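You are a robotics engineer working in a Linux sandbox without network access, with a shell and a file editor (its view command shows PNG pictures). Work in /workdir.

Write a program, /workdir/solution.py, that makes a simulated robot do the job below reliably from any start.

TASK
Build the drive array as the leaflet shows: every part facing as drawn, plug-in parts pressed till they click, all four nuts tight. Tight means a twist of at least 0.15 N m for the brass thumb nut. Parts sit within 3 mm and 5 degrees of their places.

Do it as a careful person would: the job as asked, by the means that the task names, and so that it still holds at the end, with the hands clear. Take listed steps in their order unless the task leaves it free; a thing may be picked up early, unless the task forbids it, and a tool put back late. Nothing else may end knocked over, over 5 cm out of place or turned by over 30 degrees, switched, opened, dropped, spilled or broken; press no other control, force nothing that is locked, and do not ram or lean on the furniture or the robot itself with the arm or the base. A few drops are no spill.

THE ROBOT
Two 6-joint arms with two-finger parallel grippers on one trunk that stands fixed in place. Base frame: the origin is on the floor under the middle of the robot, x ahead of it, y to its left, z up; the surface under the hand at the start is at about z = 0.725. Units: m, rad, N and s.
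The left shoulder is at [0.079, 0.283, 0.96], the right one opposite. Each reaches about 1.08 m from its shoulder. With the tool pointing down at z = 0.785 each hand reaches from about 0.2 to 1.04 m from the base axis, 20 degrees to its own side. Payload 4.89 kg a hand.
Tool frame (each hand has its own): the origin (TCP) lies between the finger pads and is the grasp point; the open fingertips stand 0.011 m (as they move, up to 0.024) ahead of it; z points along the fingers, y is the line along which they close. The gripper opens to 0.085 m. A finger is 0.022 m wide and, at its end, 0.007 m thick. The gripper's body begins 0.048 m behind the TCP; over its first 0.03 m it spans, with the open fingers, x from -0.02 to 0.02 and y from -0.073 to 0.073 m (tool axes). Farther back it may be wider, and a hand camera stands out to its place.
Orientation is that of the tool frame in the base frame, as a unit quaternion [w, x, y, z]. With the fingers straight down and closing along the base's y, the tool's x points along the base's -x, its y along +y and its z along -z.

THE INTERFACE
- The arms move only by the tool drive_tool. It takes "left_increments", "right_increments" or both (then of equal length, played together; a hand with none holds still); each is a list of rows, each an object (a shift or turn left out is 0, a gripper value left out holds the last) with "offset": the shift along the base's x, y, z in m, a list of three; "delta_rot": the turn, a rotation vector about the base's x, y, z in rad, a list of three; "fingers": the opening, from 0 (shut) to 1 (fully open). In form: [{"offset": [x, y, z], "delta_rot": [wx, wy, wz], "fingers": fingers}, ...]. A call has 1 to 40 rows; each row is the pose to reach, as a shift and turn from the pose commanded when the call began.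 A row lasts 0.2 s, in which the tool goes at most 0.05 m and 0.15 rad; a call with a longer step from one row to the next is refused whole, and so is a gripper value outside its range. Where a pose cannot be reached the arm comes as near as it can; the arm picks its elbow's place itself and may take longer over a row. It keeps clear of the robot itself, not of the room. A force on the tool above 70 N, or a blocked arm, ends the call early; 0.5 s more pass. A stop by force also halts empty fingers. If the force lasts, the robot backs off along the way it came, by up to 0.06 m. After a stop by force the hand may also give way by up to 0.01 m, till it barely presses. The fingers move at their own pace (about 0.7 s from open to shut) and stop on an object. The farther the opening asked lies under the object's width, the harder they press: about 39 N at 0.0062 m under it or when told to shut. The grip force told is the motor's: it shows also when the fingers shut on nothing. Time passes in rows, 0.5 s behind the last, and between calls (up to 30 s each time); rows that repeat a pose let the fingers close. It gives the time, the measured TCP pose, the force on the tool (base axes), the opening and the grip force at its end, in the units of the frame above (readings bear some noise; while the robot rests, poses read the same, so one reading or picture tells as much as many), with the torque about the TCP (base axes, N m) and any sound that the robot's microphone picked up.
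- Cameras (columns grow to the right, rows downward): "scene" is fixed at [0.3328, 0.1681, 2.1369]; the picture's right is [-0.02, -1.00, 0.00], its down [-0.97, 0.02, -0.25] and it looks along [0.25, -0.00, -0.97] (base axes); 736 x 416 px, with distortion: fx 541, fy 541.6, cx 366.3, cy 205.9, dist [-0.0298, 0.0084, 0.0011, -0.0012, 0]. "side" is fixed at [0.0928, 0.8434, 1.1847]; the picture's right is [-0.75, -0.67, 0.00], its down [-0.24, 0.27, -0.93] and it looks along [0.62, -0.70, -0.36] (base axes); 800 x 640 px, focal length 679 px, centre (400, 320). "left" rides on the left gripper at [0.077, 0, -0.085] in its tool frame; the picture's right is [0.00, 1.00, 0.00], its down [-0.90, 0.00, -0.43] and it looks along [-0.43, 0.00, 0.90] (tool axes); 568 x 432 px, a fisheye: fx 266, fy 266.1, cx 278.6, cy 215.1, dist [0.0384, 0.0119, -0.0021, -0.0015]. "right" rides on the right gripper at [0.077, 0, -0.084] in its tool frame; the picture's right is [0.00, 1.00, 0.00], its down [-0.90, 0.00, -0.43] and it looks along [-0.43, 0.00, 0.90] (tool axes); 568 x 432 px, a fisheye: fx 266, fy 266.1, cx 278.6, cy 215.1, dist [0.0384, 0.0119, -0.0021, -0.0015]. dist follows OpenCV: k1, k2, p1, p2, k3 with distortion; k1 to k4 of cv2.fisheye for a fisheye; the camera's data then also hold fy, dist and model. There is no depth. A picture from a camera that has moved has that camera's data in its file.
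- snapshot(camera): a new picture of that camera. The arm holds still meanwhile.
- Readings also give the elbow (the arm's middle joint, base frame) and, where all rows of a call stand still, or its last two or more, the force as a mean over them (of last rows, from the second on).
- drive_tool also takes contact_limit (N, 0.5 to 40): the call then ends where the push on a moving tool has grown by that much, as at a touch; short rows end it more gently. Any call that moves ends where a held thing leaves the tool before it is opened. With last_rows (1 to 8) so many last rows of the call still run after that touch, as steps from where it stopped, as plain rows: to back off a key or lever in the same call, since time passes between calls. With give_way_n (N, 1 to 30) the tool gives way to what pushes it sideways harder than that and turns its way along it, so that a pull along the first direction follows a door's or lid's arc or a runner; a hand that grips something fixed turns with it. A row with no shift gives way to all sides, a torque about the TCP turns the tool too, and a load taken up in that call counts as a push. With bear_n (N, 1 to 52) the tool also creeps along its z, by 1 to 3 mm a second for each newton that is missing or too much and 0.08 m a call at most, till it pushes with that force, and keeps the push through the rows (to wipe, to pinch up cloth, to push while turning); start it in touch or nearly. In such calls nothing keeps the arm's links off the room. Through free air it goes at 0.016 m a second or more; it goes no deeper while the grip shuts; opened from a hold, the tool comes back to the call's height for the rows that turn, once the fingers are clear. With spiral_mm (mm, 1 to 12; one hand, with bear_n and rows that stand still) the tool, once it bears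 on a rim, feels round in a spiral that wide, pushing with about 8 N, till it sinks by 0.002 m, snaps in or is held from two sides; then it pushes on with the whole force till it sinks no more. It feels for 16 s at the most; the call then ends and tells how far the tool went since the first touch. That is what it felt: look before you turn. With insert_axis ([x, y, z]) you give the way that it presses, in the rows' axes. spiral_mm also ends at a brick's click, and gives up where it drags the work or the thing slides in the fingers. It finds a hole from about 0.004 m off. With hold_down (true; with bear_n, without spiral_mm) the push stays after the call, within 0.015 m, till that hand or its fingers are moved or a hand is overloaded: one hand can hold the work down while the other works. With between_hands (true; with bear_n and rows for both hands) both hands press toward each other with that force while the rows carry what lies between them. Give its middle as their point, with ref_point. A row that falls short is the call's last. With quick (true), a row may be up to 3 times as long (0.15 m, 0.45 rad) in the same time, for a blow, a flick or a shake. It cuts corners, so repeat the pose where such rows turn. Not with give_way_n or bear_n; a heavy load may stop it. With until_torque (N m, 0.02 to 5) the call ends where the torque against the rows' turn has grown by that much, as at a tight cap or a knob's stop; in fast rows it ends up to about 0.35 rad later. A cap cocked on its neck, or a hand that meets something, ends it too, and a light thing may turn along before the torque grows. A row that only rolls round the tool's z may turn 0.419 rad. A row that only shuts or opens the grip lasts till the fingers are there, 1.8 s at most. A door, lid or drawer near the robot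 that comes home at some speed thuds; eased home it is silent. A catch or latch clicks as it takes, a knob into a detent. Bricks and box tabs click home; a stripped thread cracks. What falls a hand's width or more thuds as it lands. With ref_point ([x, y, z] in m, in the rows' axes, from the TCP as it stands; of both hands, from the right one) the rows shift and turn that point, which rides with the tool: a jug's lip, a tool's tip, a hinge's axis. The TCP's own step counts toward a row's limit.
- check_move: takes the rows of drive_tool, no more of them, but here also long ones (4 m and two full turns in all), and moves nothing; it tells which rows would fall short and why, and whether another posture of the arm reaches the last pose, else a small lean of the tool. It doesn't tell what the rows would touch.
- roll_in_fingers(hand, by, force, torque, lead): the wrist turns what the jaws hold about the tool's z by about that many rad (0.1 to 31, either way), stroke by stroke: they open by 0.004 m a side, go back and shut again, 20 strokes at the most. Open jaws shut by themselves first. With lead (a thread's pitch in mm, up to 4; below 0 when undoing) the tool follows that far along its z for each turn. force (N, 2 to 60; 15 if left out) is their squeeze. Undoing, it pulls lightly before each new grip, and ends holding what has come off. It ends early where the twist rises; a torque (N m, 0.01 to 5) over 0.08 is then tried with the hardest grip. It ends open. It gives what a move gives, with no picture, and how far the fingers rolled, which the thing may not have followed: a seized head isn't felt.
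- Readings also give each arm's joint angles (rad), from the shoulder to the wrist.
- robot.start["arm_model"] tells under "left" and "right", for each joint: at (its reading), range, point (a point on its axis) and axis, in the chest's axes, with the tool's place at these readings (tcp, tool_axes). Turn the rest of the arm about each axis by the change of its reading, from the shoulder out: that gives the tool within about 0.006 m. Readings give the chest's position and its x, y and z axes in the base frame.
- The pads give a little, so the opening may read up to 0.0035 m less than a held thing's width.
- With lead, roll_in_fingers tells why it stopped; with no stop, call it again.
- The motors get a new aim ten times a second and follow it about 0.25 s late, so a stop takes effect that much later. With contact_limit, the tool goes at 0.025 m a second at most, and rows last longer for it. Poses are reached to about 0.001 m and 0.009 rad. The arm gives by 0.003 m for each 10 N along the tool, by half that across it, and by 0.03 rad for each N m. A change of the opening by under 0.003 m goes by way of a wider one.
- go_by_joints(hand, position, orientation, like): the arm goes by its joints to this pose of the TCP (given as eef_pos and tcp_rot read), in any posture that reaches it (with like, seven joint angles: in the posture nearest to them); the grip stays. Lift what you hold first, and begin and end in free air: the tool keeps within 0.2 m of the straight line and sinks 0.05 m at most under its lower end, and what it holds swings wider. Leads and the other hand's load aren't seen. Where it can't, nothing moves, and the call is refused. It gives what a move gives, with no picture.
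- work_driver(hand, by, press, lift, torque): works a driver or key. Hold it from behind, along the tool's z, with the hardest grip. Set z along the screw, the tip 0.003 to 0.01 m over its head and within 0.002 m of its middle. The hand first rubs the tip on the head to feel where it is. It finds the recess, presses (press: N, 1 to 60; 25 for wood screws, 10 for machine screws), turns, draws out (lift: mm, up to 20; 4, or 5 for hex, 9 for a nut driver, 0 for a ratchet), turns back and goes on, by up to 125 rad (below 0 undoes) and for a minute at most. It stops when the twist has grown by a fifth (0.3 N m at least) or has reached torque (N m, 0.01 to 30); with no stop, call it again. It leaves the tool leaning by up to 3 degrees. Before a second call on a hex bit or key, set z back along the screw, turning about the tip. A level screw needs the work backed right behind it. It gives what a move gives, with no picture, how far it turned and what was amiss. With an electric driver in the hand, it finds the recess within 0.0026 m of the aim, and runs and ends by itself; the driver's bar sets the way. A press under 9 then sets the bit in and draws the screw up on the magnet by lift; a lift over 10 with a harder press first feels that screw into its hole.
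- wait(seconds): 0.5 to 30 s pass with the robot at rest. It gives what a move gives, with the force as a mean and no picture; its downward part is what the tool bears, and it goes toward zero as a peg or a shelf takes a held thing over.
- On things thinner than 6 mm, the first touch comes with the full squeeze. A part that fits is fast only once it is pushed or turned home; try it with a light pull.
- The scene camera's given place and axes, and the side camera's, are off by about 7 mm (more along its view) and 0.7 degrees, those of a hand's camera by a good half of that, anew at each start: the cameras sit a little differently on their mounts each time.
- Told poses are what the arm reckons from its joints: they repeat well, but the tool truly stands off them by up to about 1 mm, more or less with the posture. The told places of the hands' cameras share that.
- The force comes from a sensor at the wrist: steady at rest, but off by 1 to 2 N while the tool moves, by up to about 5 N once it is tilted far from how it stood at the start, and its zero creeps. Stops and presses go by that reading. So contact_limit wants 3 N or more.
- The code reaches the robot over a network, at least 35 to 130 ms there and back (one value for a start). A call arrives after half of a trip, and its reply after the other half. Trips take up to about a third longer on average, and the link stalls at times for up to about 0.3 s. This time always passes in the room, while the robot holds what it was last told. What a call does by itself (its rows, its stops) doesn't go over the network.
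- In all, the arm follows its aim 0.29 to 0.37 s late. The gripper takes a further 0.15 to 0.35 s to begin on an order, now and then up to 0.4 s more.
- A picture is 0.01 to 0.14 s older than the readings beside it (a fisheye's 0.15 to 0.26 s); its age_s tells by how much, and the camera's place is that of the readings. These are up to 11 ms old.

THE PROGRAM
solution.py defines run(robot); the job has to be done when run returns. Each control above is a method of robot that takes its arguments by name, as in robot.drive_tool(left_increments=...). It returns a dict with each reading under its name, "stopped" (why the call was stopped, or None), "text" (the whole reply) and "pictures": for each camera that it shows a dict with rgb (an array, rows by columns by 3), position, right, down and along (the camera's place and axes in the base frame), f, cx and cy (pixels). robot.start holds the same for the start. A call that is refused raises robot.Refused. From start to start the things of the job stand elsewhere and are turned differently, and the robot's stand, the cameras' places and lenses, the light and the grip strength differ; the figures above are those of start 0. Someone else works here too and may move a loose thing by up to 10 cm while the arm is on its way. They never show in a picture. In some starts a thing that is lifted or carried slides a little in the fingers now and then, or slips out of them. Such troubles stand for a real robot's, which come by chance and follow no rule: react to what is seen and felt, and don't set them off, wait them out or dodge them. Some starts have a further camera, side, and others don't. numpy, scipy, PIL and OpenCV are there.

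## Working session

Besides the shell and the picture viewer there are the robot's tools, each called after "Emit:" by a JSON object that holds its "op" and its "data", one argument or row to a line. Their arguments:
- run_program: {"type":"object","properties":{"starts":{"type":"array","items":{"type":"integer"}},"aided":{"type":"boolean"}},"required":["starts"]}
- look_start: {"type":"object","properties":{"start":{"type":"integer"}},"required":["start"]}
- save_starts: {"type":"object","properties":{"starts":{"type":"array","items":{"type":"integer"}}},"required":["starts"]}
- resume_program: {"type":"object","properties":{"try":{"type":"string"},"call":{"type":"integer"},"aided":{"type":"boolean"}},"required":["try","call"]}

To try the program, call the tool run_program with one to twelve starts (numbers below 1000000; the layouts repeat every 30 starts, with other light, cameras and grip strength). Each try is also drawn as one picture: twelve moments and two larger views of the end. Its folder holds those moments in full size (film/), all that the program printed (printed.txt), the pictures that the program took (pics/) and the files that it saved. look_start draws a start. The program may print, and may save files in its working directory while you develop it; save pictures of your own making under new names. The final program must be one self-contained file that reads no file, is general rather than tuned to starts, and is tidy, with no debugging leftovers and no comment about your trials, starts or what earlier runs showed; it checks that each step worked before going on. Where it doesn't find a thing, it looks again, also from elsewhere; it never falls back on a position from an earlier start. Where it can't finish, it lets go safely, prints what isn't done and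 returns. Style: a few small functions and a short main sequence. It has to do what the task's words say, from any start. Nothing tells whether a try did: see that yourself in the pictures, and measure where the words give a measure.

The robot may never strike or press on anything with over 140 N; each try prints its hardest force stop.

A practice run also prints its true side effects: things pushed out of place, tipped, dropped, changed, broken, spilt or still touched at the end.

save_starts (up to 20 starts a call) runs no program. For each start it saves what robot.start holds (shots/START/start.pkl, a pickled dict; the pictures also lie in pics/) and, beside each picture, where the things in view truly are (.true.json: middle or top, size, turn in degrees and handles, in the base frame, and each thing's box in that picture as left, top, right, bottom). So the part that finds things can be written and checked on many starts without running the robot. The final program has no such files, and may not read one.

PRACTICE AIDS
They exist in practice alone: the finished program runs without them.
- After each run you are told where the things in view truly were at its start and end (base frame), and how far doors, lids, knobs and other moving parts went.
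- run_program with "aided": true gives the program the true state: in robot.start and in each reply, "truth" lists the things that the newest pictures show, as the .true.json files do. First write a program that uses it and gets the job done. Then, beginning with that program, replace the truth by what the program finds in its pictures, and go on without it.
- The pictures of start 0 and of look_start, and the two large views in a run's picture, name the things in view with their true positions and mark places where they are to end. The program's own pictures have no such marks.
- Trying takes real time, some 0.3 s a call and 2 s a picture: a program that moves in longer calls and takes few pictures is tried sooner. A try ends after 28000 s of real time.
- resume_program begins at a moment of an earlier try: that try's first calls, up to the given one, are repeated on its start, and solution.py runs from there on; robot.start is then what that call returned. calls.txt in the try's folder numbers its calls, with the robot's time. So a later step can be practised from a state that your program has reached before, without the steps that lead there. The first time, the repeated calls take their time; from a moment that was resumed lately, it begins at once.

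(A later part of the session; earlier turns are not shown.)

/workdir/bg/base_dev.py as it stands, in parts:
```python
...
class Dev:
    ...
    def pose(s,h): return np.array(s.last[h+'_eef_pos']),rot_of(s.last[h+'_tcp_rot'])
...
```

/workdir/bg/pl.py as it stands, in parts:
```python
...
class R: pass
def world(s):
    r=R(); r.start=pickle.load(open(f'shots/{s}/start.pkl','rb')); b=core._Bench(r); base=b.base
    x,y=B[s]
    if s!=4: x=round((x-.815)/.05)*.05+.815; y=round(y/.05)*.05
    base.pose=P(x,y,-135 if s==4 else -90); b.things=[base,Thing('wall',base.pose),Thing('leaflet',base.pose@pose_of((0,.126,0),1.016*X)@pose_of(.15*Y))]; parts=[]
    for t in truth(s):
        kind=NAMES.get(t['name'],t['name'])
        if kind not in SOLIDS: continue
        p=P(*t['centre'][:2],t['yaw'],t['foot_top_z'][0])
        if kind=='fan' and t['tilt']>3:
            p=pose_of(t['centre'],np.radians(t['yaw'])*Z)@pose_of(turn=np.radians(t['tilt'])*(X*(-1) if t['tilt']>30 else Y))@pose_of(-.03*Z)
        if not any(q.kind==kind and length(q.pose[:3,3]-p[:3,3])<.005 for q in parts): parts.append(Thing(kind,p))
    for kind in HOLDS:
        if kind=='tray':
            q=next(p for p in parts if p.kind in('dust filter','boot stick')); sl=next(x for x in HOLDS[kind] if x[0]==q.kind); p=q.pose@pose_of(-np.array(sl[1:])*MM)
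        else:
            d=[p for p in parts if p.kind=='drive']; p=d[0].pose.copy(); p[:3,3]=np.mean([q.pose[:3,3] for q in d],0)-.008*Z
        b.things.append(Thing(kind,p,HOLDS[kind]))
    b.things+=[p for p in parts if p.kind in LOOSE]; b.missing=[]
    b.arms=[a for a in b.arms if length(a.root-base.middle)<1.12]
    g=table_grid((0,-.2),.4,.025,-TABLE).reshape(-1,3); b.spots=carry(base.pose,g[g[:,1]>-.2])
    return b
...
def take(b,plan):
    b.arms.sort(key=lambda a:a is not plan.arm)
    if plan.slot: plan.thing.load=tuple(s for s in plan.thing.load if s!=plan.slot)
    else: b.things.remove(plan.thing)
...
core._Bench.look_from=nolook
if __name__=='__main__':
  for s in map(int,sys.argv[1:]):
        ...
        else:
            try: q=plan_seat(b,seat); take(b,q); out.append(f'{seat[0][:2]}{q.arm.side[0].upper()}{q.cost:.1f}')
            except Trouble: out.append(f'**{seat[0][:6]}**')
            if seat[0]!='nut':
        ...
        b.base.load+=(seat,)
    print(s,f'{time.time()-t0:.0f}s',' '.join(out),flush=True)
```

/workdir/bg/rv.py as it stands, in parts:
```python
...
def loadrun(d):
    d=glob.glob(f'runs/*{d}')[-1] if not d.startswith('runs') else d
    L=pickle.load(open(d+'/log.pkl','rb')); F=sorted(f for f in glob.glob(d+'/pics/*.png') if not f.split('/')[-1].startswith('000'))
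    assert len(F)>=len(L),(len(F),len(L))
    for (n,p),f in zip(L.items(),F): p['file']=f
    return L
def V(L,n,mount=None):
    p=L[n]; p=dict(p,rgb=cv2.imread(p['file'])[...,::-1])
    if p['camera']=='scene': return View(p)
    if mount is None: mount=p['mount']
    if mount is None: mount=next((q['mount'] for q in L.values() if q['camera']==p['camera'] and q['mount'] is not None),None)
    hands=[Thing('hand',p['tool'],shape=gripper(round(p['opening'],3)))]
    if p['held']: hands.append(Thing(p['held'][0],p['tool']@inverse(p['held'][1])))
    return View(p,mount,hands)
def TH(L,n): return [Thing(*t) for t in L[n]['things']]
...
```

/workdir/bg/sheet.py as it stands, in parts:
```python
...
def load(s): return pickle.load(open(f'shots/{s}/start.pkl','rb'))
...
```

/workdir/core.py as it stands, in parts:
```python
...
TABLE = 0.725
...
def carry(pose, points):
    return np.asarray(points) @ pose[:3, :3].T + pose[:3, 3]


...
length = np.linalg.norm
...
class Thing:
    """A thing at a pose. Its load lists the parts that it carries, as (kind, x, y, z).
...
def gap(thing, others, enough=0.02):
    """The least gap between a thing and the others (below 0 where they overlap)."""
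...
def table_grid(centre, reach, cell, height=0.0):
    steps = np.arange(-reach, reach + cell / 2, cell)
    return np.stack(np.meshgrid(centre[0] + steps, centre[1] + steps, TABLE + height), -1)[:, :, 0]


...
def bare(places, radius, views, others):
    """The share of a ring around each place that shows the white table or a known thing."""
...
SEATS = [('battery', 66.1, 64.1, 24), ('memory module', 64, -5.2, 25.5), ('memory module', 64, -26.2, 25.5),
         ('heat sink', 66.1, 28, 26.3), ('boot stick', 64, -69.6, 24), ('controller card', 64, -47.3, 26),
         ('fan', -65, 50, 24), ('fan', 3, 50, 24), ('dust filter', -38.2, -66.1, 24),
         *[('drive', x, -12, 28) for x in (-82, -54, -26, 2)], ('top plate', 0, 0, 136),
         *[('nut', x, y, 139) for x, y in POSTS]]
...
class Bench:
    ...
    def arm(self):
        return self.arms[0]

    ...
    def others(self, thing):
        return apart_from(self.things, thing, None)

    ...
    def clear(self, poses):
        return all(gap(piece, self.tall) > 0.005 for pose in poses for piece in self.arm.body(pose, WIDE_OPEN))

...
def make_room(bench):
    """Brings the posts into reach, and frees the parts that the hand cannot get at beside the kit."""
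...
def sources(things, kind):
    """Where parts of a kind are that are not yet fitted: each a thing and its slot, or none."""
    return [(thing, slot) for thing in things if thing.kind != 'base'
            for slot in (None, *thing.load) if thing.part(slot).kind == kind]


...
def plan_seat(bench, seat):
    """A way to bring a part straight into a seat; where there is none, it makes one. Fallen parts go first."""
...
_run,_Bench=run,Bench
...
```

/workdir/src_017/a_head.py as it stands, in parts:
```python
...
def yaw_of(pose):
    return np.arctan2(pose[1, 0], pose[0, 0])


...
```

```bash
cd /workdir && ls runs | tail -14; ./nn.sh 017_start211 0 60 170; cat nn.sh; cat sp.py | head -30
```

```text
015_start209
016_start180
017_start211
017_start212
017_start213
017_start214
017_start217
017_start219
017_start223
017_start224
017_start226
017_start229
017_start234
017_start238
#5 first look at base base [809.8 100.7 725. ][-89.5 0. 0. ] 33,63 0.265
#18 calibrated base [814.3 99.2 725. ][-89.9 0. 0. ] [0. 7.6 -5.3][0.2 -0.3 -0.1]
#21 first look at base base [809.1 99.8 725. ][-89.8 0. 0. ] 69,70 0.578
#34 calibrated base [815.5 99.3 725. ][-90.1 0. 0. ] [0.1 6. 1.7][0.2 -0.1 -0. ]
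#47 leaflet [45.1 200.7 127.5][0. 0. 58.2]
#47 found tray [841.7 -125.8 725. ][-90.5 0. 0. ] 
#47 found rack [650.2 -155.5 725. ][-72.8 0. 0. ] 
#47 found top plate [814.5 454. 725. ][8.7 0. 0. ] 
#47 found heat sink [621.7 129.5 725. ][159. 0. 0.] 
#47 found battery [671.3 189. 725. ][9.3 0. 0. ] 
#47 found fan [831.5 -274. 725. ][22.4 0. -0. ] 
#47 found fan [674.6 -272.1 725. ][-157.4 -0. 0. ] 
#47 found nut [615.5 -47.2 725.1][30. 0. 0.] 
#47 found nut [677. 245.9 725.1][5.6 0. 0. ] 
#47 found nut [656.1 408.7 725.1][5.6 0. 0. ] 
#47 found nut [611.4 294.9 725.1][30. 0. 0.] 
#47 slide base [815.5 99.3 725. ][-90.1 0. 0. ] [-0.04 0. 0. ]
#47 clear battery [671.3 189. 725. ][9.3 0. 0. ] [715.2 -100.6 725. ][-90. 0. 0.]
#49 locate battery [671.5 188.6 725. ][9.4 0. 0. ] 88,86 0.82 by [0.1 -0.5 0. ][0.1 0. 0. ]
#51 locate battery [671.8 188.6 725. ][9.3 0. 0. ] 86,85 0.76 by [0.4 -0. 0. ][-0.1 0. 0. ]
#53 shut [659.4 186.8 759.9][-170.8 11.3 -179.8] F [0.3 0. 0.8] open 18.0 grip 24.1 
#56 over rel [-0.3 -0.2 38.9][-0.1 0.3 0.2] F [-0.5 -0.4 0.7] open 18.0 grip 23.4 
#57 touch rel [0.2 0.2 -0. ][-0. 0.1 -0.2] F [0.1 -0.6 1.7] open 18.0 grip 24.0 CONTACT17
#59 found battery [715.2 -100.6 725. ][-90. 0. 0.] 
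#!/bin/bash
# nn.sh run from to : compact notes
awk -v a=$2 -v b=$3 '{n=substr($1,2)+0} n>=a && n<=b' runs/*$1/notes.txt | sed -E 's/; the commanded pose.*//; s/the (left|right) tool went since the first touch/went/; s/stopped in row [0-9]+ \((left|right) hand\)//; s/it sank and bears again, or is held from two sides/SANK/; s/(\.[0-9]{3})[0-9]+/\1/g; s/ +/ /g; s/\[ /[/g' | grep -v '!! drive_tool went' | cut -c1-${4:-150}
import re,glob,numpy as np,collections
def num(s): return np.array(re.sub(r'(?<!e)-',' -',s).split(),float)
D=collections.defaultdict(list); P=collections.defaultdict(list)
for f in sorted(glob.glob('runs/01[1245]_*/notes.txt')):
    kind=None; L=open(f).read().split('\n')
    for i,l in enumerate(L):
        if m:=re.search(r"===== \('([\w ]+)'",l): kind=m[1]
        elif re.search(r'#\d+ (relay|clear|pass)',l): kind=None
        elif kind and (m:=re.search(r'^#(\d+) +spiral rel \[([^]]*)\]\[([^]]*)\]',l)):
            t=next(num(re.search(r'rel \[([^]]*)\]',x)[1])[2] for x in L[i::-1] if 'touch rel' in x)
            nxt=next((x for x in L[i+1:] if re.search('poke|seated|Trouble|over rel|rolled',x)),''); k=re.search('poke|seated|Trouble|over rel|rolled|$',nxt)[0]
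            if k=='poke': h=num(re.search(r'rel \[([^]]*)\]',nxt)[1])[2]; k=f"p{h:.0f}{'*'*('snap' in nxt)}"
            D[kind].append((np.linalg.norm(num(m[3])[1:]),f"{f[5:8]}:{f[14:17]} t{t:.0f} s{num(m[2])[2]:.0f}{'*'*('snap' in l)} {k}"))
        elif kind and 'poke rel' in l: P[kind].append(round(num(re.search(r'rel \[([^]]*)\]',l)[1])[2]))
for k,v in D.items():
    v.sort(reverse=True); print(k,len(v),'med %.1f'%v[len(v)//2][0],'|',' | '.join(f'{a:.1f} {b}' for a,b in v[:7] if a>1.3), '| pokes',dict(collections.Counter(P[k])))
```

```bash
cd /workdir && cat src/c_vision.py src/c_xfind.py
```

```text
# ---------------------------------------------------------------- fitting models to pictures

class View:
    """A picture, scaled so that the table is white, with its camera."""

    def __init__(self, picture, mount=None, hands=()):
        self.told = pose_of(picture['position'])
        self.told[:3, :3] = Rotation.from_matrix(
            np.column_stack([picture[axis] for axis in ('right', 'down', 'along')])).as_matrix()
        self.pose, self.hands = self.told if mount is None else self.told @ mount, list(hands)
        self.focus = np.array([picture['f'], picture.get('fy', picture['f'])])
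        self.centre = np.array([picture['cx'], picture['cy']])
        self.fisheye = picture.get('model') == 'fisheye'
        self.dist = np.array(picture.get('dist', np.zeros(5)), float)
        rgb = cv2.GaussianBlur(picture['rgb'].astype(np.float32), (0, 0), 0.7)
        pixels = rgb[::4, ::4].reshape(-1, 3)
        lightness = pixels.min(1)
        low, high = np.percentile(lightness, (80, 92))
        self.image = rgb / np.median(pixels[(lightness >= low) & (lightness <= high)], axis=0)

    @property
    def eye(self):
        return self.pose[:3, 3]

    def distort(self, flat):
        """Points of the ideal picture plane as the lens shows them."""
        k, square = self.dist, (flat ** 2).sum(-1, keepdims=True)
        if self.fisheye:
            return flat * (1 + square * (k[0] + square * (k[1] + square * (k[2] + square * k[3]))))
        return (flat * (1 + square * (k[0] + square * (k[1] + square * k[4])))
                + 2 * flat * (flat @ k[[3, 2]])[..., None] + square * k[[3, 2]])

    def project(self, points):
        local = (points - self.eye) @ self.pose[:3, :3]
        flat, ahead = local[..., :2], local[..., 2:]
        if self.fisheye:
            flat = unit(flat) * np.arctan2(length(flat, axis=-1, keepdims=True), ahead)
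        else:
            flat = flat / np.maximum(ahead, 1e-3)
        return self.distort(flat) * self.focus + self.centre

    def rays(self, pixels):
        shown = flat = (pixels - self.centre) / self.focus
        for _ in range(6):
            flat = flat + shown - self.distort(flat)
        angle = length(flat, axis=-1, keepdims=True)
        angle = angle if self.fisheye else np.arctan(angle)
        return np.concatenate([unit(flat) * np.sin(angle), np.cos(angle)], -1) @ self.pose[:3, :3].T

    def inside(self, pixels):
        inside = ((pixels > 3) & (pixels < np.array(self.image.shape[1::-1]) - 4)).all(-1)
        return inside & (length(pixels - self.centre, axis=-1) < 280) if self.fisheye else inside

    def colours(self, pixels):
        pixels = np.asarray(pixels, np.float32)
        return cv2.remap(self.image, pixels, None, cv2.INTER_LINEAR, borderMode=cv2.BORDER_REPLICATE)

    def shows(self, points):
        """The colour seen towards each point, and whether it is in the picture."""
        pixels = self.project(points)
        return self.colours(pixels.reshape(-1, *pixels.shape[-2:])).reshape(points.shape), self.inside(pixels)

    def meets(self, rays, things):
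        """How far each ray goes, and the colour that it meets: as in a thing's album, where that shows it."""
        depth, colour = cast(self.eye, rays, [*things, *self.hands])
        for thing in (thing for thing in things if thing.album):
            unloaded, into = Thing(thing.kind, thing.pose), inverse(thing.pose)
            todo = np.flatnonzero(np.isfinite(depth) & (cast(self.eye, rays, [unloaded])[0] == depth))
            for view, then in sorted(thing.album, key=lambda old: length(old[0].eye - carry(old[1] @ into, self.eye))):
                if todo.size:
                    points = carry(then @ into, self.eye + rays[todo] * depth[todo, None])
                    seen, inside = view.shows(points)
                    shown = inside & ~view.expects(points, [unloaded.at(then)])[0]
                    colour[todo[shown]], todo = seen[shown], todo[~shown]
        return depth, colour

    def expects(self, points, things):
        """For each point: whether the things hide it, the colour they show, how steeply it is seen."""
        away = points - self.eye
        depth, colour = self.meets(unit(away).reshape(-1, 3), things)
        hidden = depth.reshape(away.shape[:-1]) < length(away, axis=-1) - 0.005
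        return hidden, colour.reshape(away.shape), -unit(away)[..., 2]


class Edges:
    """The edge points of a thing that a view should show, with the change of colour at each."""

    def __init__(self, view, thing, others):
        local, tangents = thing.model.outline
        points = carry(thing.pose, local)
        pixels = view.project(points)
        along = view.project(points + 1e-4 * tangents @ thing.pose[:3, :3].T) - pixels
        normals = unit(along[:, ::-1] * (1, -1))
        scene, keep = [thing, *others, *view.hands], np.flatnonzero(view.inside(pixels))
        away = points[keep] - view.eye
        keep = keep[cast(view.eye, unit(away), scene)[0] > length(away, axis=1) - 0.4 * MM]
        before, after = (cast(view.eye, view.rays(pixels[keep] + s * normals[keep]), scene)[1]
                         for s in (-0.8, 0.8))
        clear = length(after - before, axis=1) > 0.1
        self.view, self.change = view, (after - before)[clear]
        self.local, self.normals = local[keep[clear]], normals[keep[clear]]

    def offsets(self, pose):
        return (self.view.project(carry(pose, self.local)) * self.normals).sum(1)

    def profile(self, pose, span):
        """How well the picture shows each edge, at half-pixel steps across it (0 to 1)."""
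        steps = np.arange(-span - 2, span + 3)[:, None] / 2
        pixels = self.view.project(carry(pose, self.local))[:, None] + steps * self.normals[:, None]
        colours = self.view.colours(pixels)
        change = np.einsum('nsc,nc->ns', colours[:, 4:] - colours[:, :-4], unit(self.change))
        return np.maximum(change, 0) / (abs(change) + 0.04 + 0.15 * length(self.change, axis=1)[:, None])

    def nearest(self, pose, span):
        """The offset (pixels) and strength of the best edge near each point."""
        profile = self.profile(pose, span + 1)
        steps = np.arange(-span, span + 1)
        left, middle, right = profile[:, :-2], profile[:, 1:-1], profile[:, 2:]
        peaks = middle * ((middle >= left) & (middle > right))
        best = (peaks * (1 - 0.5 * (steps / span) ** 2)).argmax(1)
        rows = np.arange(len(best)), best
        fine = (right - left)[rows] / np.maximum((2 * middle - left - right)[rows], 1e-6) / 2
        return (steps[best] + np.clip(fine, -0.5, 0.5)) / 2, peaks[rows]


def visible_edges(thing, views, others):
    return [edges for view in views if len((edges := Edges(view, thing, others)).local)]


def moved(thing, freedoms, amounts):
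    """The thing's pose after shifts and turns about its middle (rows of six, the room's axes)."""
    step = amounts @ freedoms
    return pose_of(thing.middle + step[:3], step[3:]) @ shifted(thing.pose, -thing.middle)


def slopes(thing, seen, freedoms):
    """How far each edge point moves across its edge for each freedom (pixels)."""
    return np.vstack([np.column_stack([
        (edges.offsets(moved(thing, freedoms, 0.01 * one)) - edges.offsets(thing.pose)) / 0.01
        for one in np.eye(len(freedoms))]) for edges in seen])


def search(thing, views, others, freedoms):
    """Tries a grid over up to three freedoms; gives the best pose and its mean edge strength."""
    seen = visible_edges(thing, views, others)
    if sum(len(edges.local) for edges in seen) < 12:
        return thing, 0.0
    slope = slopes(thing, seen, freedoms)
    counts = np.clip(np.percentile(abs(slope), 90, axis=0) / 1.2, 1, 9 if len(freedoms) > 2 else 35)
    grid = np.array(list(itertools.product(*[np.linspace(-1, 1, 2 * int(n) + 1) for n in counts])))
    span, every = int(min(2 * abs(slope).sum(1).max(), 120)) + 2, len(slope) // 400 + 1
    profile = np.vstack([edges.profile(thing.pose, span) for edges in seen])[::every]
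    at = np.clip(np.rint(2 * grid @ slope[::every].T).astype(int) + span, 0, 2 * span)
    scores = profile[np.arange(len(profile)), at].mean(1)
    return thing.at(moved(thing, freedoms, grid[scores.argmax()])), scores.max()


def weighted_step(slope, offsets, strengths, sofar):
    """A robust least-squares step, drawn gently towards the first guess."""
    step = np.zeros(slope.shape[1])
    for scale in (2.0, 1.0, 0.7, 0.7):
        weights = strengths ** 2 / (1 + ((offsets - slope @ step) / scale) ** 2) ** 2
        step = np.linalg.solve(slope.T * weights @ slope + np.eye(len(step)),
                               slope.T * weights @ offsets - sofar)
    return step


def refine(thing, views, others, freedoms):
    """Settles the model on the edges; gives it and the share of its edges that are found."""
    sofar = np.zeros(len(freedoms))
    for span in (7, 5, 3):
        seen = visible_edges(thing, views, others)
        if sum(len(edges.local) for edges in seen) < 12:
            return thing, 0.0
        for _ in range(2):
            offsets, strengths = np.hstack([edges.nearest(thing.pose, span) for edges in seen])
            slope = slopes(thing, seen, freedoms)
            step = weighted_step(slope, offsets, strengths, sofar)
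            thing, sofar = thing.at(moved(thing, freedoms, step)), sofar + step
    return thing, np.mean((abs(offsets - slope @ step) < 1.2) & (strengths > 0.35))


def on_table(shift, turn):
    return np.diag([shift, shift, 0, 0, 0, turn])[[0, 1, 5]]


def any_way(shift, turn):
    return np.diag([shift] * 3 + [turn] * 3)


def fit(thing, views, others, freedoms):
    """Settles the model both from where it is and from the best place of a grid; gives the better fit."""
    searched = search(search(thing, views, others, freedoms)[0], views, others, freedoms / 4)[0]
    return max((refine(one, views, others, freedoms) for one in (searched, thing)), key=lambda pair: pair[1])


def calibrate(views, thing, others):
    """Finds the camera's error on its mount, and the thing's pose, from views from several sides."""
    marks = []
    for view in views:
        seen = fit(thing, [view], others, on_table(0.016, 0.05))[0]
        seen, share = refine(seen, [view], others, any_way(0.005, 0.02))
        if share > 0.45:
            edges = Edges(view, seen, others)
            offsets, strengths = edges.nearest(seen.pose, 3)
            marks.append((edges, edges.offsets(seen.pose) + offsets, strengths))
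    if len(marks) < 3:
        raise Trouble(f'the {thing.kind} is not seen well enough')

    def misses(amounts):
        pose = moved(thing, on_table(1, 1), amounts[6:])
        for view in views:
            view.pose = view.told @ pose_of(amounts[:3], amounts[3:6])
        return np.concatenate([amounts[:6] / 0.002, *[
            (edges.offsets(pose) - found) * strengths for edges, found, strengths in marks]])

    amounts = least_squares(misses, np.zeros(9), x_scale=0.01).x
    amounts = least_squares(misses, amounts, x_scale=0.01, loss='cauchy', f_scale=0.5).x
    return pose_of(amounts[:3], amounts[3:6]), thing.at(moved(thing, on_table(1, 1), amounts[6:]))

# ---------------------------------------------------------------- finding things

# The patch that gives a thing away: its colour, its height and its half width (mm).
MARKS = {'base': (GREEN, 23, 70), 'tray': (SLATE, 8, 60), 'rack': (SLATE, 30, 50),
         'top plate': (STEEL, 3, 60), 'heat sink': (COPPER, 18, 16), 'battery': (YELLOW, 15, 11),
         'fan': (BLACK, 35, 14), 'nut': (BRASS, 11, 8), 'memory module': (BLUE, 12, 18),
         'boot stick': (PURPLE, 12, 9), 'controller card': (RED, 12, 25), 'dust filter': (DARK, 12, 30),
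         'drive': ((.3, .36, .38), 15, 30)}
LEANS = {'fan': (0, 1.05, -1.05)}
PITCHES = {'rack': 0.028, 'top plate': 0.009}
SURE, CERTAIN, LIKELY = 0.35, {'fan': 0.7, 'rack': 0.38}, {'drive': 0.2}
SPREAD = np.random.default_rng(0).uniform(-0.5, 0.5, (600, 3))


def spots_in(thing, count, margin=0.0):
    return carry(thing.pose, thing.model.middle + (thing.model.size + margin) * SPREAD[:count])


def table_grid(centre, reach, cell, height=0.0):
    steps = np.arange(-reach, reach + cell / 2, cell)
    return np.stack(np.meshgrid(centre[0] + steps, centre[1] + steps, TABLE + height), -1)[:, :, 0]


def tone(colours):
    """Hue and saturation, with lightness counting for less."""
    level = np.mean(colours, -1, keepdims=True)
    return np.concatenate([(colours - level) / (level + 0.1), 0.4 * np.log(level + 0.1)], -1)


def likeness(seen, colour, behind):
    """Near 1 where what is seen differs from what lies behind as the colour does, else near 0."""
    change, expected = tone(seen) - tone(behind), tone(colour) - tone(behind)
    aligned = np.maximum((unit(change) * unit(expected)).sum(-1), 0) ** 8
    ratio = length(change, axis=-1) / (length(expected, axis=-1) + 0.02)
    return aligned * np.minimum(np.minimum(1.6 * ratio, 2 / (ratio + 0.01)), 1)


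def agreement(thing, views, others):
    """How well the pictures show the thing's colours in its place (0 to 1)."""
    spots, likes = spots_in(thing, 600), []
    for view in views:
        colour, behind = view.expects(spots, [thing, *others])[1], view.expects(spots, others)[1]
        seen, inside = view.shows(spots)
        telling, glint = length(colour - behind, axis=1) > 0.15, seen.mean(1) > 1.03
        likes += list(likeness(seen, colour, behind)[inside & telling & ~glint])
    return np.mean(likes) if len(likes) > 30 else 0.0


def in_sight(thing, view, others):
    """The share of a thing that a view shows."""
    spots = spots_in(thing, 60)
    return np.mean(view.shows(spots)[1] & ~view.expects(spots, others)[0])


def bare(places, radius, views, others):
    """The share of a ring around each place that shows the white table or a known thing."""
    angles = np.linspace(0, 2 * np.pi, 12, False)[:, None]
    rings = places[:, None] * (1, 1, 0) + radius * (np.cos(angles) * X + np.sin(angles) * Y) + TABLE * Z
    white, weight = 0.0, 0.01
    for view in views:
        (seen, inside), (hidden, behind, steep) = view.shows(rings), view.expects(rings, others)
        worth = inside * np.where(hidden, 0.2, 1) * steep * np.isfinite(behind[..., 0])
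        white += worth * (hidden | (seen.min(-1) > np.maximum(0.55, 0.8 * seen.max(-1))))
        weight += worth
    return (white / weight).mean(1)


def standing_out(kind, views, others, grid, cell):
    """How much more the pictures show a kind's colour at each place than around it."""
    (colour, _, half), like, weight = MARKS[kind], 0, 0.3
    for view in views:
        (seen, inside), (hidden, behind, steep) = view.shows(grid), view.expects(grid, others)
        like += (inside & ~hidden) * steep * np.nan_to_num(likeness(seen, np.array(colour), behind))
        weight += (inside & ~hidden) * steep
    near, wide = (cv2.GaussianBlur(like / weight, (0, 0), spread * half * MM / cell) for spread in (0.7, 2.2))
    return near - 1.3 * wide


def patches(thing, views, others, centre, reach):
    """The places, likeliest first, of a thing's patch of colour that no other thing accounts for."""
    _, height, half = MARKS[thing.kind]
    cell, heights = max(half * MM / 3, reach / 120), np.array([12, 35, 60, 85] if thing.fallen else [height]) * MM
    layers = [standing_out(thing.kind, views, others, table_grid(centre, reach, cell, up), cell) for up in heights]
    best, grid = np.max(layers, 0), table_grid(centre, reach, cell) + heights[np.argmax(layers, 0), None] * Z
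    peaks = (best == cv2.dilate(best, np.ones((7, 7)))) & (best > 0.015)
    places = grid[peaks][np.argsort(-best[peaks])]
    return places[bare(places, thing.model.radius + 0.015, views, others) > 0.3] if len(places) else []


def placed(thing, middle, turn):
    return thing.at(pose_of(middle) @ turn @ pose_of(-thing.model.middle))


def stood(thing, place, turn):
    """The thing turned as given, with its middle over a place, resting at the table's height."""
    return placed(thing, place + (TABLE - lowest([placed(thing, place, turn)])) * Z, turn)


def askew(thing):
    """The turn that would lay a thing level on its nearest side."""
    return swing_between(thing.pose[:3, :3] @ RESTS[thing.rest, 2, :3], Z)


def settled(thing):
    """The thing laid level, and on the table, if it all but lies so."""
    if length(askew(thing)) < max(0.07, 0.003 / thing.model.radius):
        thing = placed(thing, thing.middle, pose_of(turn=askew(thing)) @ turn_of(thing.pose))
    return stood(thing, thing.middle, turn_of(thing.pose)) if lowest([thing]) < TABLE + 0.0025 else thing


def tumbling(thing, shift, turn):
    """The freedoms of a fallen part. A nut keeps to the rest that it is on."""
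    return any_way(shift, turn)[[0, 1, 2, 5] if thing.kind == 'nut' else slice(6)]


def best_views(thing, views, others):
    """The views that show the most of a thing."""
    worths = [in_sight(thing, view, others) ** 2 / length(thing.middle - view.eye) for view in views]
    count = 5 if thing.kind == 'nut' or thing.fallen else 3
    return [views[k] for k in np.argsort(worths)[::-1][:count] if worths[k] >= 0.4 * max(worths)]


def slid(thing, views, others):
    """The thing slid over the table to where the pictures are most like it, and how like that is."""
    cell, likes = thing.model.radius / 26, 0
    steps, rim = int(14 + 0.01 / cell), 2 * int(0.012 / cell) + 1
    wide = table_grid(thing.middle, (34 + steps) * cell, cell, thing.middle[2] - TABLE)
    near = wide[steps:-steps, steps:-steps]
    for view in views:
        covered = np.isfinite(cast(view.eye, unit(near - view.eye).reshape(-1, 3), [thing])[0])
        covered = cv2.dilate(np.uint8(covered.reshape(near.shape[:2])), np.ones((rim, rim))) > 0
        expected = np.ones(near.shape)
        expected[covered] = view.expects(near[covered], [thing, *others])[1]
        known = np.float32(covered & np.isfinite(expected[..., 0]) & view.shows(near)[1])
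        if known.sum() > 200:
            seen, expected = (cv2.GaussianBlur(np.float32(tone(colours)), (0, 0), 1.2)
                              for colours in (view.shows(wide)[0], np.nan_to_num(expected, nan=0.4)))
            like = cv2.matchTemplate(seen, expected, cv2.TM_CCOEFF_NORMED, mask=known)
            likes += np.where(abs(like) <= 1, like, 0) / len(views)
    row, column = np.subtract(divmod(np.argmax(likes), 2 * steps + 1), steps)
    return thing.at(shifted(thing.pose, cell * np.array([column, row, 0]))), np.max(likes)


def facing(thing, views, others, lead):
    """The thing, which starts with a lead, or the same turned half round: whichever the hues show."""
    twin, spots = thing.at(thing.pose @ pose_of(turn=np.pi * Z)), spots_in(thing, 600)
    for view in views:
        seen, inside = view.shows(spots)
        seen, own, other = (tone(colours)[inside, :3] for colours in (
            seen, *(view.expects(spots, [one, *others])[1] for one in (thing, twin))))
        lead += np.nansum(length(seen - other, axis=1) - length(seen - own, axis=1))
        lead += 2 * np.nansum(seen * (own - other))
    return thing if lead >= 0 else twin


def finned(sink, views):
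    """The heat sink, turned so that its fins run along its y."""
    top, lead = carry(sink.pose, table_grid((0, 0), 0.015, MM, sink.model.size[2] - TABLE)), 0.0
    for view in views:
        seen, inside = view.shows(top)
        along_x, along_y = (np.median(abs(np.diff(seen.sum(-1).mean(axis), 2))) for axis in (0, 1))
        lead += (along_x - along_y) * inside.all()
    return sink if lead >= 0 else sink.at(sink.pose @ pose_of(turn=np.pi / 2 * Z))


def judged(thing, views, others, freedoms, lead=0.0):
    """The thing fitted to the pictures' edges, and how sure it is that it is there (0 to 1)."""
    thing, share = fit(thing, views, others, freedoms)
    if thing.kind in ('rack', 'battery', 'fan') and (twin := facing(thing, views, others, lead)) is not thing:
        thing, share = refine(twin, views, others, freedoms)
    for step in np.array([1, -1]) * PITCHES[thing.kind] if thing.kind in PITCHES else ():
        while (beside := refine(thing.at(thing.pose @ pose_of(step * X)), views, others, freedoms))[1] > share:
            thing, share = beside
    if thing.kind == 'fan' or thing.fallen:
        thing = settled(refine(thing, views, others, tumbling(thing, 0.006, 0.15))[0])
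        thing, share = refine(thing, views, others, freedoms)
    if thing.kind == 'heat sink':
        thing = finned(thing, views)
    thing.parts=(share,agreement(thing, views, others))  # DBG
    return thing, share * np.sqrt(agreement(thing, views, others)) * plausible(thing, views, others)


def plausible(thing, views, others):
    """0 for a thing that is hidden, afloat or inside another; little for a small one amid unknown things."""
    apart, alike = gap(thing, others), [other for other in others if other.kind == thing.kind]
    if apart < -0.012 or gap(thing, alike) < -0.004 or min(apart, lowest([thing]) - TABLE) > 0.008:
        return 0.0
    if max(in_sight(thing, view, others) for view in views) < 0.45:
        return 0.0
    ring = bare(thing.middle[None], thing.model.radius + 0.015, views, others)[0]
    return min(ring / 0.85, 1) ** 2 if thing.model.radius < 0.03 else 1.0


def colour_gauge(view, others, place, reach):
    """A function that tells how much better a thing near a place accounts for the colours than the others do."""
    corners = view.project(place + reach * np.vstack([np.eye(3), -np.eye(3)]))
    low, high = np.clip([corners.min(0), corners.max(0)], 0, view.image.shape[1::-1])
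    pixels = np.stack(np.meshgrid(*np.linspace(low, high, 56).T), -1)
    rays, inside = view.rays(pixels).reshape(-1, 3), view.inside(pixels).ravel()
    farthest, behind = view.meets(rays, others)
    known = tone(behind)
    changes = tone(view.colours(pixels)).reshape(-1, 4) - known

    def gain(thing, worst):
        depth, colour = cast(view.eye, rays, [thing])
        hit = inside & (depth < farthest)
        change, expected = changes[hit], tone(colour[hit]) - known[hit]
        ratio = np.clip((change * expected).sum(1) / ((expected ** 2).sum(1) + 1e-6), 0.5, 1.4)[:, None]
        before, after = np.minimum(length([change, change - ratio * expected], axis=2), 0.5)
        return np.nansum(np.maximum(before - after, worst))

    return gain


def climbed(things, merit, random):
    """The best of the things after random steps uphill; the steps shrink, and so does the field."""
    field = [(merit(thing), thing) for thing in things]
    for count, scale in zip(np.repeat((24, 12, 6, 3, 1), 3), np.geomspace(1, 0.04, 15)):
        field = sorted(field, key=lambda pair: -pair[0])[:count]
        for k in np.arange(96) % count:
            best, thing = field[k]
            freedoms = tumbling(thing, thing.model.radius / 7, 0.3)
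            thing = thing.at(moved(thing, freedoms, scale * random.normal(size=len(freedoms))))
            thing = thing.at(shifted(thing.pose, max(TABLE - lowest([thing]), 0) * Z))
            if (worth := merit(thing)) > best:
                field[k] = worth, thing
    return field[0][1]


def tumbled(thing, place, views, others):
    """The part, lying any way near a place, as it best accounts for the pictures' colours.

    Of poses that look alike, the one that is least turned from the part's last is taken.
    """
    random, nut = np.random.default_rng(0), thing.kind == 'nut'
    gauges = [colour_gauge(view, others, place, thing.model.radius + 0.03) for view in views]

    def merit(one, worst):
        return sum(gauge(one, worst) for gauge in gauges) * (1 - 0.012 * length(turn_between(thing.pose, one.pose)))

    def strewn(middle, scatter, lean, count):
        return [placed(thing, middle + random.uniform(-scatter, scatter, 3), pose_of(turn=random.uniform(0, 7) * Z)
                       @ pose_of(turn=random.uniform(-lean, lean) * X) @ random.choice(NUT_RESTS if nut else RESTS))
                for _ in range(count)]

    starts = strewn(place, 0.02, 0, 500) + strewn(place, 0.02, 0 if nut else 0.8, 500)
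    best = climbed(starts, lambda one: merit(one, -0.1), random)
    starts = strewn(best.middle, MM, 0, 200) if nut else [
        placed(thing, best.middle, turn_of(best.pose) @ pose_of(turn=turn))
        for turn in Rotation.create_group('O').as_rotvec()]
    return climbed(starts, lambda one: merit(one, -0.5), random)


def find_at(thing, place, views, others):
    """The thing as it fits best near a place, turned any way, and how sure that is."""
    turns, radius, found = 24, thing.model.radius, [(thing, 0.0)]
    if thing.fallen:
        seen, sure = judged(tumbled(thing, place, views, others), views, others, on_table(0.004, 0.1), lead=25)
        found.append((seen, 1.3 * sure))
    for lean in LEANS.get(thing.kind, [0]):
        if max(sure for _, sure in found) > 0.7:
            break
        guesses = [stood(thing, place, pose_of(turn=2 * np.pi * k / turns * Z) @ pose_of(turn=lean * X))
                   for k in range(turns // SYMMETRY.get(thing.kind, 1))]
        for shown, keep in ((views[:2], 6), (views, 3)):
            ranked = sorted((slid(guess, shown, others) for guess in guesses), key=lambda pair: -pair[1])
            guesses = [guess for guess, like in ranked[:keep] if like > max(0.2, 0.8 * ranked[0][1])]
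        found += [judged(guess, views, others, on_table(0.004 + radius / 20, np.pi / turns)) for guess in guesses]
    return max(found, key=lambda pair: pair[1])


def find_all(thing, count, views, others, centre, reach):
    """Up to so many things of a kind within reach of a place on the table."""
    certain, likely = [], []
    thing.spare=[]  # DBG
    for place in patches(thing, views, others, centre, reach)[:6 + 3 * count]:
        if len(certain) < count and all(length(place - one.middle) > one.model.radius for one in certain):
            shown = best_views(stood(thing, place, np.eye(4)), views, others + certain)
            one, sure = find_at(thing, place, shown, others + certain)
            if sure > CERTAIN.get(thing.kind, 0.45):
                certain.append(one)
            elif sure > SURE:
                likely.append((sure, one))
            else: thing.spare.append(one)  # DBG
    found = certain + [one for _, one in sorted(likely, key=lambda pair: -pair[0])]
    thing.spare+=found[count:]  # DBG
    return [one for k, one in enumerate(found) if gap(one, found[:k]) > -0.006][:count]


def find_leaflet(base, views, offsets):
    """The leaflet, which leans back behind the base, near one of these offsets along it."""
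    upright = base.pose @ pose_of((0, 0.126, 0), 1.016 * X) @ pose_of(0.15 * Y)
    leeway = np.hstack([base.pose[:3, :2].T * [[0.025], [0.02]], np.zeros((2, 3))])
    return max((search(Thing('leaflet', upright @ pose_of(x * X)), views, [base], leeway)
                for x in offsets), key=lambda found: found[1])[0]
```

```bash
cd /workdir && export OMP_NUM_THREADS=1 OPENBLAS_NUM_THREADS=1 && ./nn.sh 017_start211 59 110 170 | head -30; python - <<'E'
from rv import *
L=loadrun('017_start211')
print(list(L)[:60]); print(L[49].keys())
for t in TH(L,49): print(t.kind, (t.pose[:3,3]*1000).round(0), round(np.degrees(yaw_of(t.pose))))
E
cat dbg.py | head -90
```

```text
#59 found battery [715.2 -100.6 725. ][-90. 0. 0.] 
#61 locate base [815.8 100.2 725. ][-90.1 0. 0. ] 79,65 0.64 by [-0.9 0.4 0. ][-0.1 0. 0. ]
#63 locate base [816. 99.9 725. ][-90.2 0. 0. ] 75,68 0.58 by [0.4 0.2 0. ][-0. 0. 0.]
#65 shut [769.5 111.7 801.4][9.000e+01 -1.000e-01 -1.796e+02] F [-2.3 -0.4 0.6] open 8.0 grip 23.6 
#66 slid [733.8 112.6 802.1][9.030e+01 -1.000e-01 1.794e+02] F [12.5 0.7 0.3] open 8.0 grip 23.9 
#67 slid [729.8 111.9 802.3][90.4 -0.3 -179.8] F [13.7 2.9 0.6] open 8.0 grip 23.2 
#70 locate base [776.2 100.1 725. ][-89.7 0. 0. ] 77,64 0.61 by [-0.1 -0.2 0. ][0.4 0. 0. ]
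#77 locate tray [842.5 -124.9 725. ][-90.6 0. 0. ] 65,83 0.62 by [-0.9 0.7 0. ][-0.1 0. 0. ]
#77 locate rack [650.3 -156. 725. ][-72.7 0. 0. ] 57,67 0.51 by [0.5 -0.1 0. ][0.1 0. 0. ]
#77 locate nut [615.2 -46.5 725.1][30. 0. 0.] 82,52 0.66 by [0.1 0.7 0. ][0. 0. 0.]
#77 locate battery [714.5 -101.2 725. ][-90.2 0. 0. ] 82,76 0.8 by [0.5 -0.7 0. ][-0.2 0. 0. ]
#77 Trouble: the battery cannot be brought to its seat
#86 locate tray [842.8 -125. 725. ][-90.6 0. 0. ] 66,83 0.62 by [0.1 0.3 0. ][-0. 0. 0.]
#86 locate rack [649.4 -154.7 725. ][-72.3 0. 0. ] 52,62 0.39 by [-1.5 -0.4 0. ][0.4 0. 0. ]
#86 locate nut [615.7 -47. 725.1][30. 0. 0.] 96,65 0.8 by [0.3 -0.7 0. ][0. 0. 0.]
#86 locate battery [714.3 -101.4 725. ][-90.2 0. 0. ] 89,77 0.75 by [0.3 -0.2 0. ][-0. 0. 0.]
#86 Trouble: the battery cannot be brought to its seat
#95 locate tray [842.8 -124.9 725. ][-90.5 0. 0. ] 65,83 0.62 by [-0.1 0. 0. ][0. 0. 0.]
#95 locate rack [650.2 -155.8 725. ][-72.6 0. 0. ] 49,67 0.43 by [1.3 0.3 0. ][-0.3 0. 0. ]
#95 locate nut [615.4 -46.9 725.1][30. 0. 0.] 92,62 0.73 by [-0.3 0.2 0. ][0. 0. 0.]
#95 locate battery [714.2 -101.4 725. ][-89.7 0. 0. ] 92,78 0.83 by [-0.1 -0.2 0. ][0.5 0. 0. ]
#95 Trouble: the battery cannot be brought to its seat
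#104 locate tray [842.9 -125.2 725. ][-90.5 0. 0. ] 66,79 0.6 by [0.3 0.1 0. ][-0. 0. 0.]
#104 locate rack [649.8 -154.8 725. ][-72.5 0. 0. ] 56,62 0.39 by [-1.1 -0. 0. ][0.1 0. 0. ]
#104 locate nut [615.1 -46.2 725.1][30. 0. 0.] 84,59 0.44 by [0.1 0.8 0. ][0. 0. 0.]
#104 locate battery [714.1 -101.4 725. ][-90.8 0. 0. ] 91,77 0.82 by [0.1 -0. 0. ][-1.1 0. 0. ]
#104 Trouble: the battery cannot be brought to its seat
[3, 5, 7, 9, 12, 14, 16, 18, 21, 23, 26, 28, 30, 32, 34, 36, 38, 40, 42, 44, 47, 49, 51, 61, 63, 70, 72, 74, 77, 81, 83, 86, 90, 92, 95, 99, 101, 104]
dict_keys(['position', 'right', 'down', 'along', 'f', 'cx', 'cy', 'fy', 'dist', 'model', 'age_s', 'camera', 'mount', 'tool', 'opening', 'held', 'things', 'truth', 'file'])
base [815.  99. 725.] -90
leaflet [1016.   54.  853.] -90
wall [815.  99. 725.] -90
tray [ 842. -126.  725.] -90
rack [ 650. -155.  725.] -73
top plate [814. 454. 725.] 9
heat sink [622. 130. 725.] 159
battery [671. 189. 725.] 9
fan [ 832. -274.  725.] 22
fan [ 675. -272.  725.] -157
nut [615. -47. 725.] 30
nut [677. 246. 725.] 6
nut [656. 409. 725.] 6
nut [611. 295. 725.] 30


import pickle, time, re, traceback
LOG, SPY, NOTES = {}, [], []
def txt(p): return f"{np.round(p[:3,3]*1000,1)}{np.round(Rotation.from_matrix(p[:3,:3]).as_euler('ZYX',degrees=True),1)}".replace('  ',' ')
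class Spy:
    def __init__(s,r): s.r=r; s.start=r.start; s.Refused=r.Refused; s.n=0; s.last=None; s.bench=None; s.truth=None
    def __getattr__(s,k):
        def f(**a):
            s.n+=1; r=getattr(s.r,k)(**a)
            if k=='snapshot':
                b=s.bench; arm=b.arm; s.truth=r.get('truth')
                LOG[s.n]=dict({k:v for k,v in r['pictures'][a['camera']].items() if k!='rgb'},camera=a['camera'],mount=arm.mount,tool=arm.pose,opening=arm.opening,held=arm.held and (arm.held.kind,arm.grip.pose),things=[(t.kind,t.pose,t.load) for t in b.things],truth=r.get('truth'))
            else:
                s.last=r
                if (r['stopped'] and 'as much as was asked' not in r['stopped']) or 'thud' in r['text'] or 'crack' in r['text']: note('!!',k,extra(r))
            return r
        return f
def extra(r):
    e=' | '.join(l for l in r['text'].split('\n') if not l.startswith(('left','right','chest','time_s')))
    return re.sub(r"stopped in row (\d+) \(\w+ hand\): the force on the tool changed by as much as was asked; the commanded pose now lies on the row's line, as far along as the tool got",r'CONTACT\1',e)
def note(*a):
    def f(x):
        if isinstance(x,Thing): return f"{x.kind} {txt(x.pose)} "+','.join(f'{100*v:.0f}' for v in getattr(x,'parts',()))
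        return str(np.round(x,4)) if isinstance(x,np.ndarray) else str(x)
    print(f'#{SPY[0].n if SPY else 0}',*map(f,a),file=NOTES[0] if NOTES else None,flush=True)
def say(arm,label,goal=None):
    if not SPY: return
    r=SPY[0].last
    note(' ',label,'rel '+txt(inverse(goal)@arm.part.pose) if goal is not None else txt(arm.pose),'F',arm.force,'open',round(arm.opening*1000,1),'grip',r[arm.side+'_grasp_force'],extra(r))
NAMES={'backup battery':'battery','copper heat sink':'heat sink','cooling fan':'fan','array drive':'drive','brass thumb nut':'nut'}
def true_of(part):
    if not SPY: return ''
    c=[t for t in SPY[0].truth or [] if NAMES.get(t['name'],t['name'])==part.kind]
    if c:
        t=min(c,key=lambda t:length(np.array(t['centre'])-part.middle))
        return f"true {np.round((np.array(t['centre'])-part.middle)@part.pose[:3,:3]*1000,1)} {(t['yaw']-np.degrees(yaw_of(part.pose))+90)%180-90:.0f} tilt {t['tilt']}"
    return ''
def in_hand(bench,view,part=None):
    if not SPY: return
    arm=bench.arm; part=part or arm.part; R=arm.pose[:3,:3]; hands=view.hands; view.hands=hands[:1]
    fr=np.array([[*(.004*R[:,0]),0,0,0],[*(.004*R[:,2]),0,0,0],[0,0,0,*(.06*R[:,1])]])
    seen,share=fit(part,[view],bench.things,fr); view.hands=hands
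    note('   in hand',txt(inverse(part.pose)@seen.pose),round(share,2),true_of(part))
def seated(bench,seat):
    if not SPY: return
    v=bench.arm.view(); part=bench.base.part(seat)
    seen,share=refine(part,[v],bench.things,any_way(.003,.03))
    note('   seated',txt(inverse(part.pose)@seen.pose),round(share,2),round(agreement(part,[v],bench.things),2),true_of(part))
_run,_Bench=run,Bench
def Bench(robot):
    robot.bench=_Bench(robot); return robot.bench
def run(robot):
    NOTES.append(open('notes.txt','w')); SPY.append(Spy(robot)); t=time.process_time()
    try: _run(SPY[0])
    except Exception: note(traceback.format_exc()); print(traceback.format_exc()[-300:])
    finally: pickle.dump(LOG,open('log.pkl','wb')); print('cpu',time.process_time()-t)
```

```bash
cd /workdir && export OMP_NUM_THREADS=1 OPENBLAS_NUM_THREADS=1 && cat > pw.py <<'E'
"""planner dry run from logged post-survey states"""
import sys,os,glob,time,pickle,core
from rv import *
import pl
from core import *
def state(d):
    f=f'v/st_{os.path.basename(d)}.pkl'
    if os.path.exists(f): return pickle.load(open(f,'rb'))
    L=loadrun(d); n=next(n for n in L if len(L[n]['things'])>8); T=TH(L,n); base=T[0]
    prev=[m for m in L if m<n and L[m]['camera']!='scene' and len(L[m]['things'])<=3]
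    cam=L[prev[-1]]['camera']; views=[V(L,m) for m in prev if L[m]['camera']==cam]
    spots=carry(base.pose, table_grid((0, -0.2), 0.4, 0.025, -TABLE).reshape(-1, 3))
    spots=spots[bare(spots,0.04,views,T)>0.95]
    r=([(t.kind,t.pose,t.load) for t in T],spots,cam); pickle.dump(r,open(f,'wb')); return r
def world(d):
    T,spots,cam=state(d); s=int(d.split('start')[1])%30
    r=pl.R(); r.start=pickle.load(open(f'shots/{s}/start.pkl','rb')); b=core._Bench(r)
    b.things=[Thing(*t) for t in T]; b.base=b.things[0]; b.missing=[]; b.spots=spots
    b.arms=[a for a in b.arms if length(a.root-b.base.middle)<1.12]; b.arms.sort(key=lambda a:a.side!=cam)
    return b
def aside(b,plan):
    b.arms.sort(key=lambda a:a is not plan.arm); plan.thing.pose=plan.goal
    pl.out.append(f'[{plan.thing.kind[:3]}{plan.arm.side[0].upper()}{plan.cost:.1f} g{gap(plan.thing,b.others(plan.thing),.06)*1000:.0f}]')
core.put_aside=aside
def dry(b):
    out=pl.out; out.clear(); make_room(b)
    for seat in SEATS:
        if not sources(b.things,seat[0]): out.append('-')
        else:
            try:
                q=plan_seat(b,seat); pl.take(b,q)
                if q.cost>1.0 or seat[0] in ('battery','heat sink'): out.append(f'{seat[0][:2]}{q.arm.side[0].upper()}{q.cost:.1f}')
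            except Trouble: out.append(f'**{seat[0][:6]}**')
        b.base.load+=(seat,)
    return ' '.join(out)
if __name__=='__main__':
    for d in sorted(sum([glob.glob(f'runs/{a}') for a in sys.argv[1:]],[])):
        t0=time.time()
        try: b=world(d)
        except Exception as e: print(d,'skip',repr(e)[:60]); continue
        print(d[5:],dry(b),f'{time.time()-t0:.0f}s',flush=True)
E
./build.sh; python pw.py '017_start211'; python - <<'E'
from pw import *
b=world('runs/017_start211'); print(len(b.spots))
import matplotlib
E
```

```text
017_start211 [batL0.7 g19] <base[  0. -40.]L0.0> **batter** heL0.4 [nutL0.3 g60] 9s
437Traceback (most recent call last):
  File "<stdin>", line 3, in <module>
ModuleNotFoundError: No module named 'matplotlib'
```

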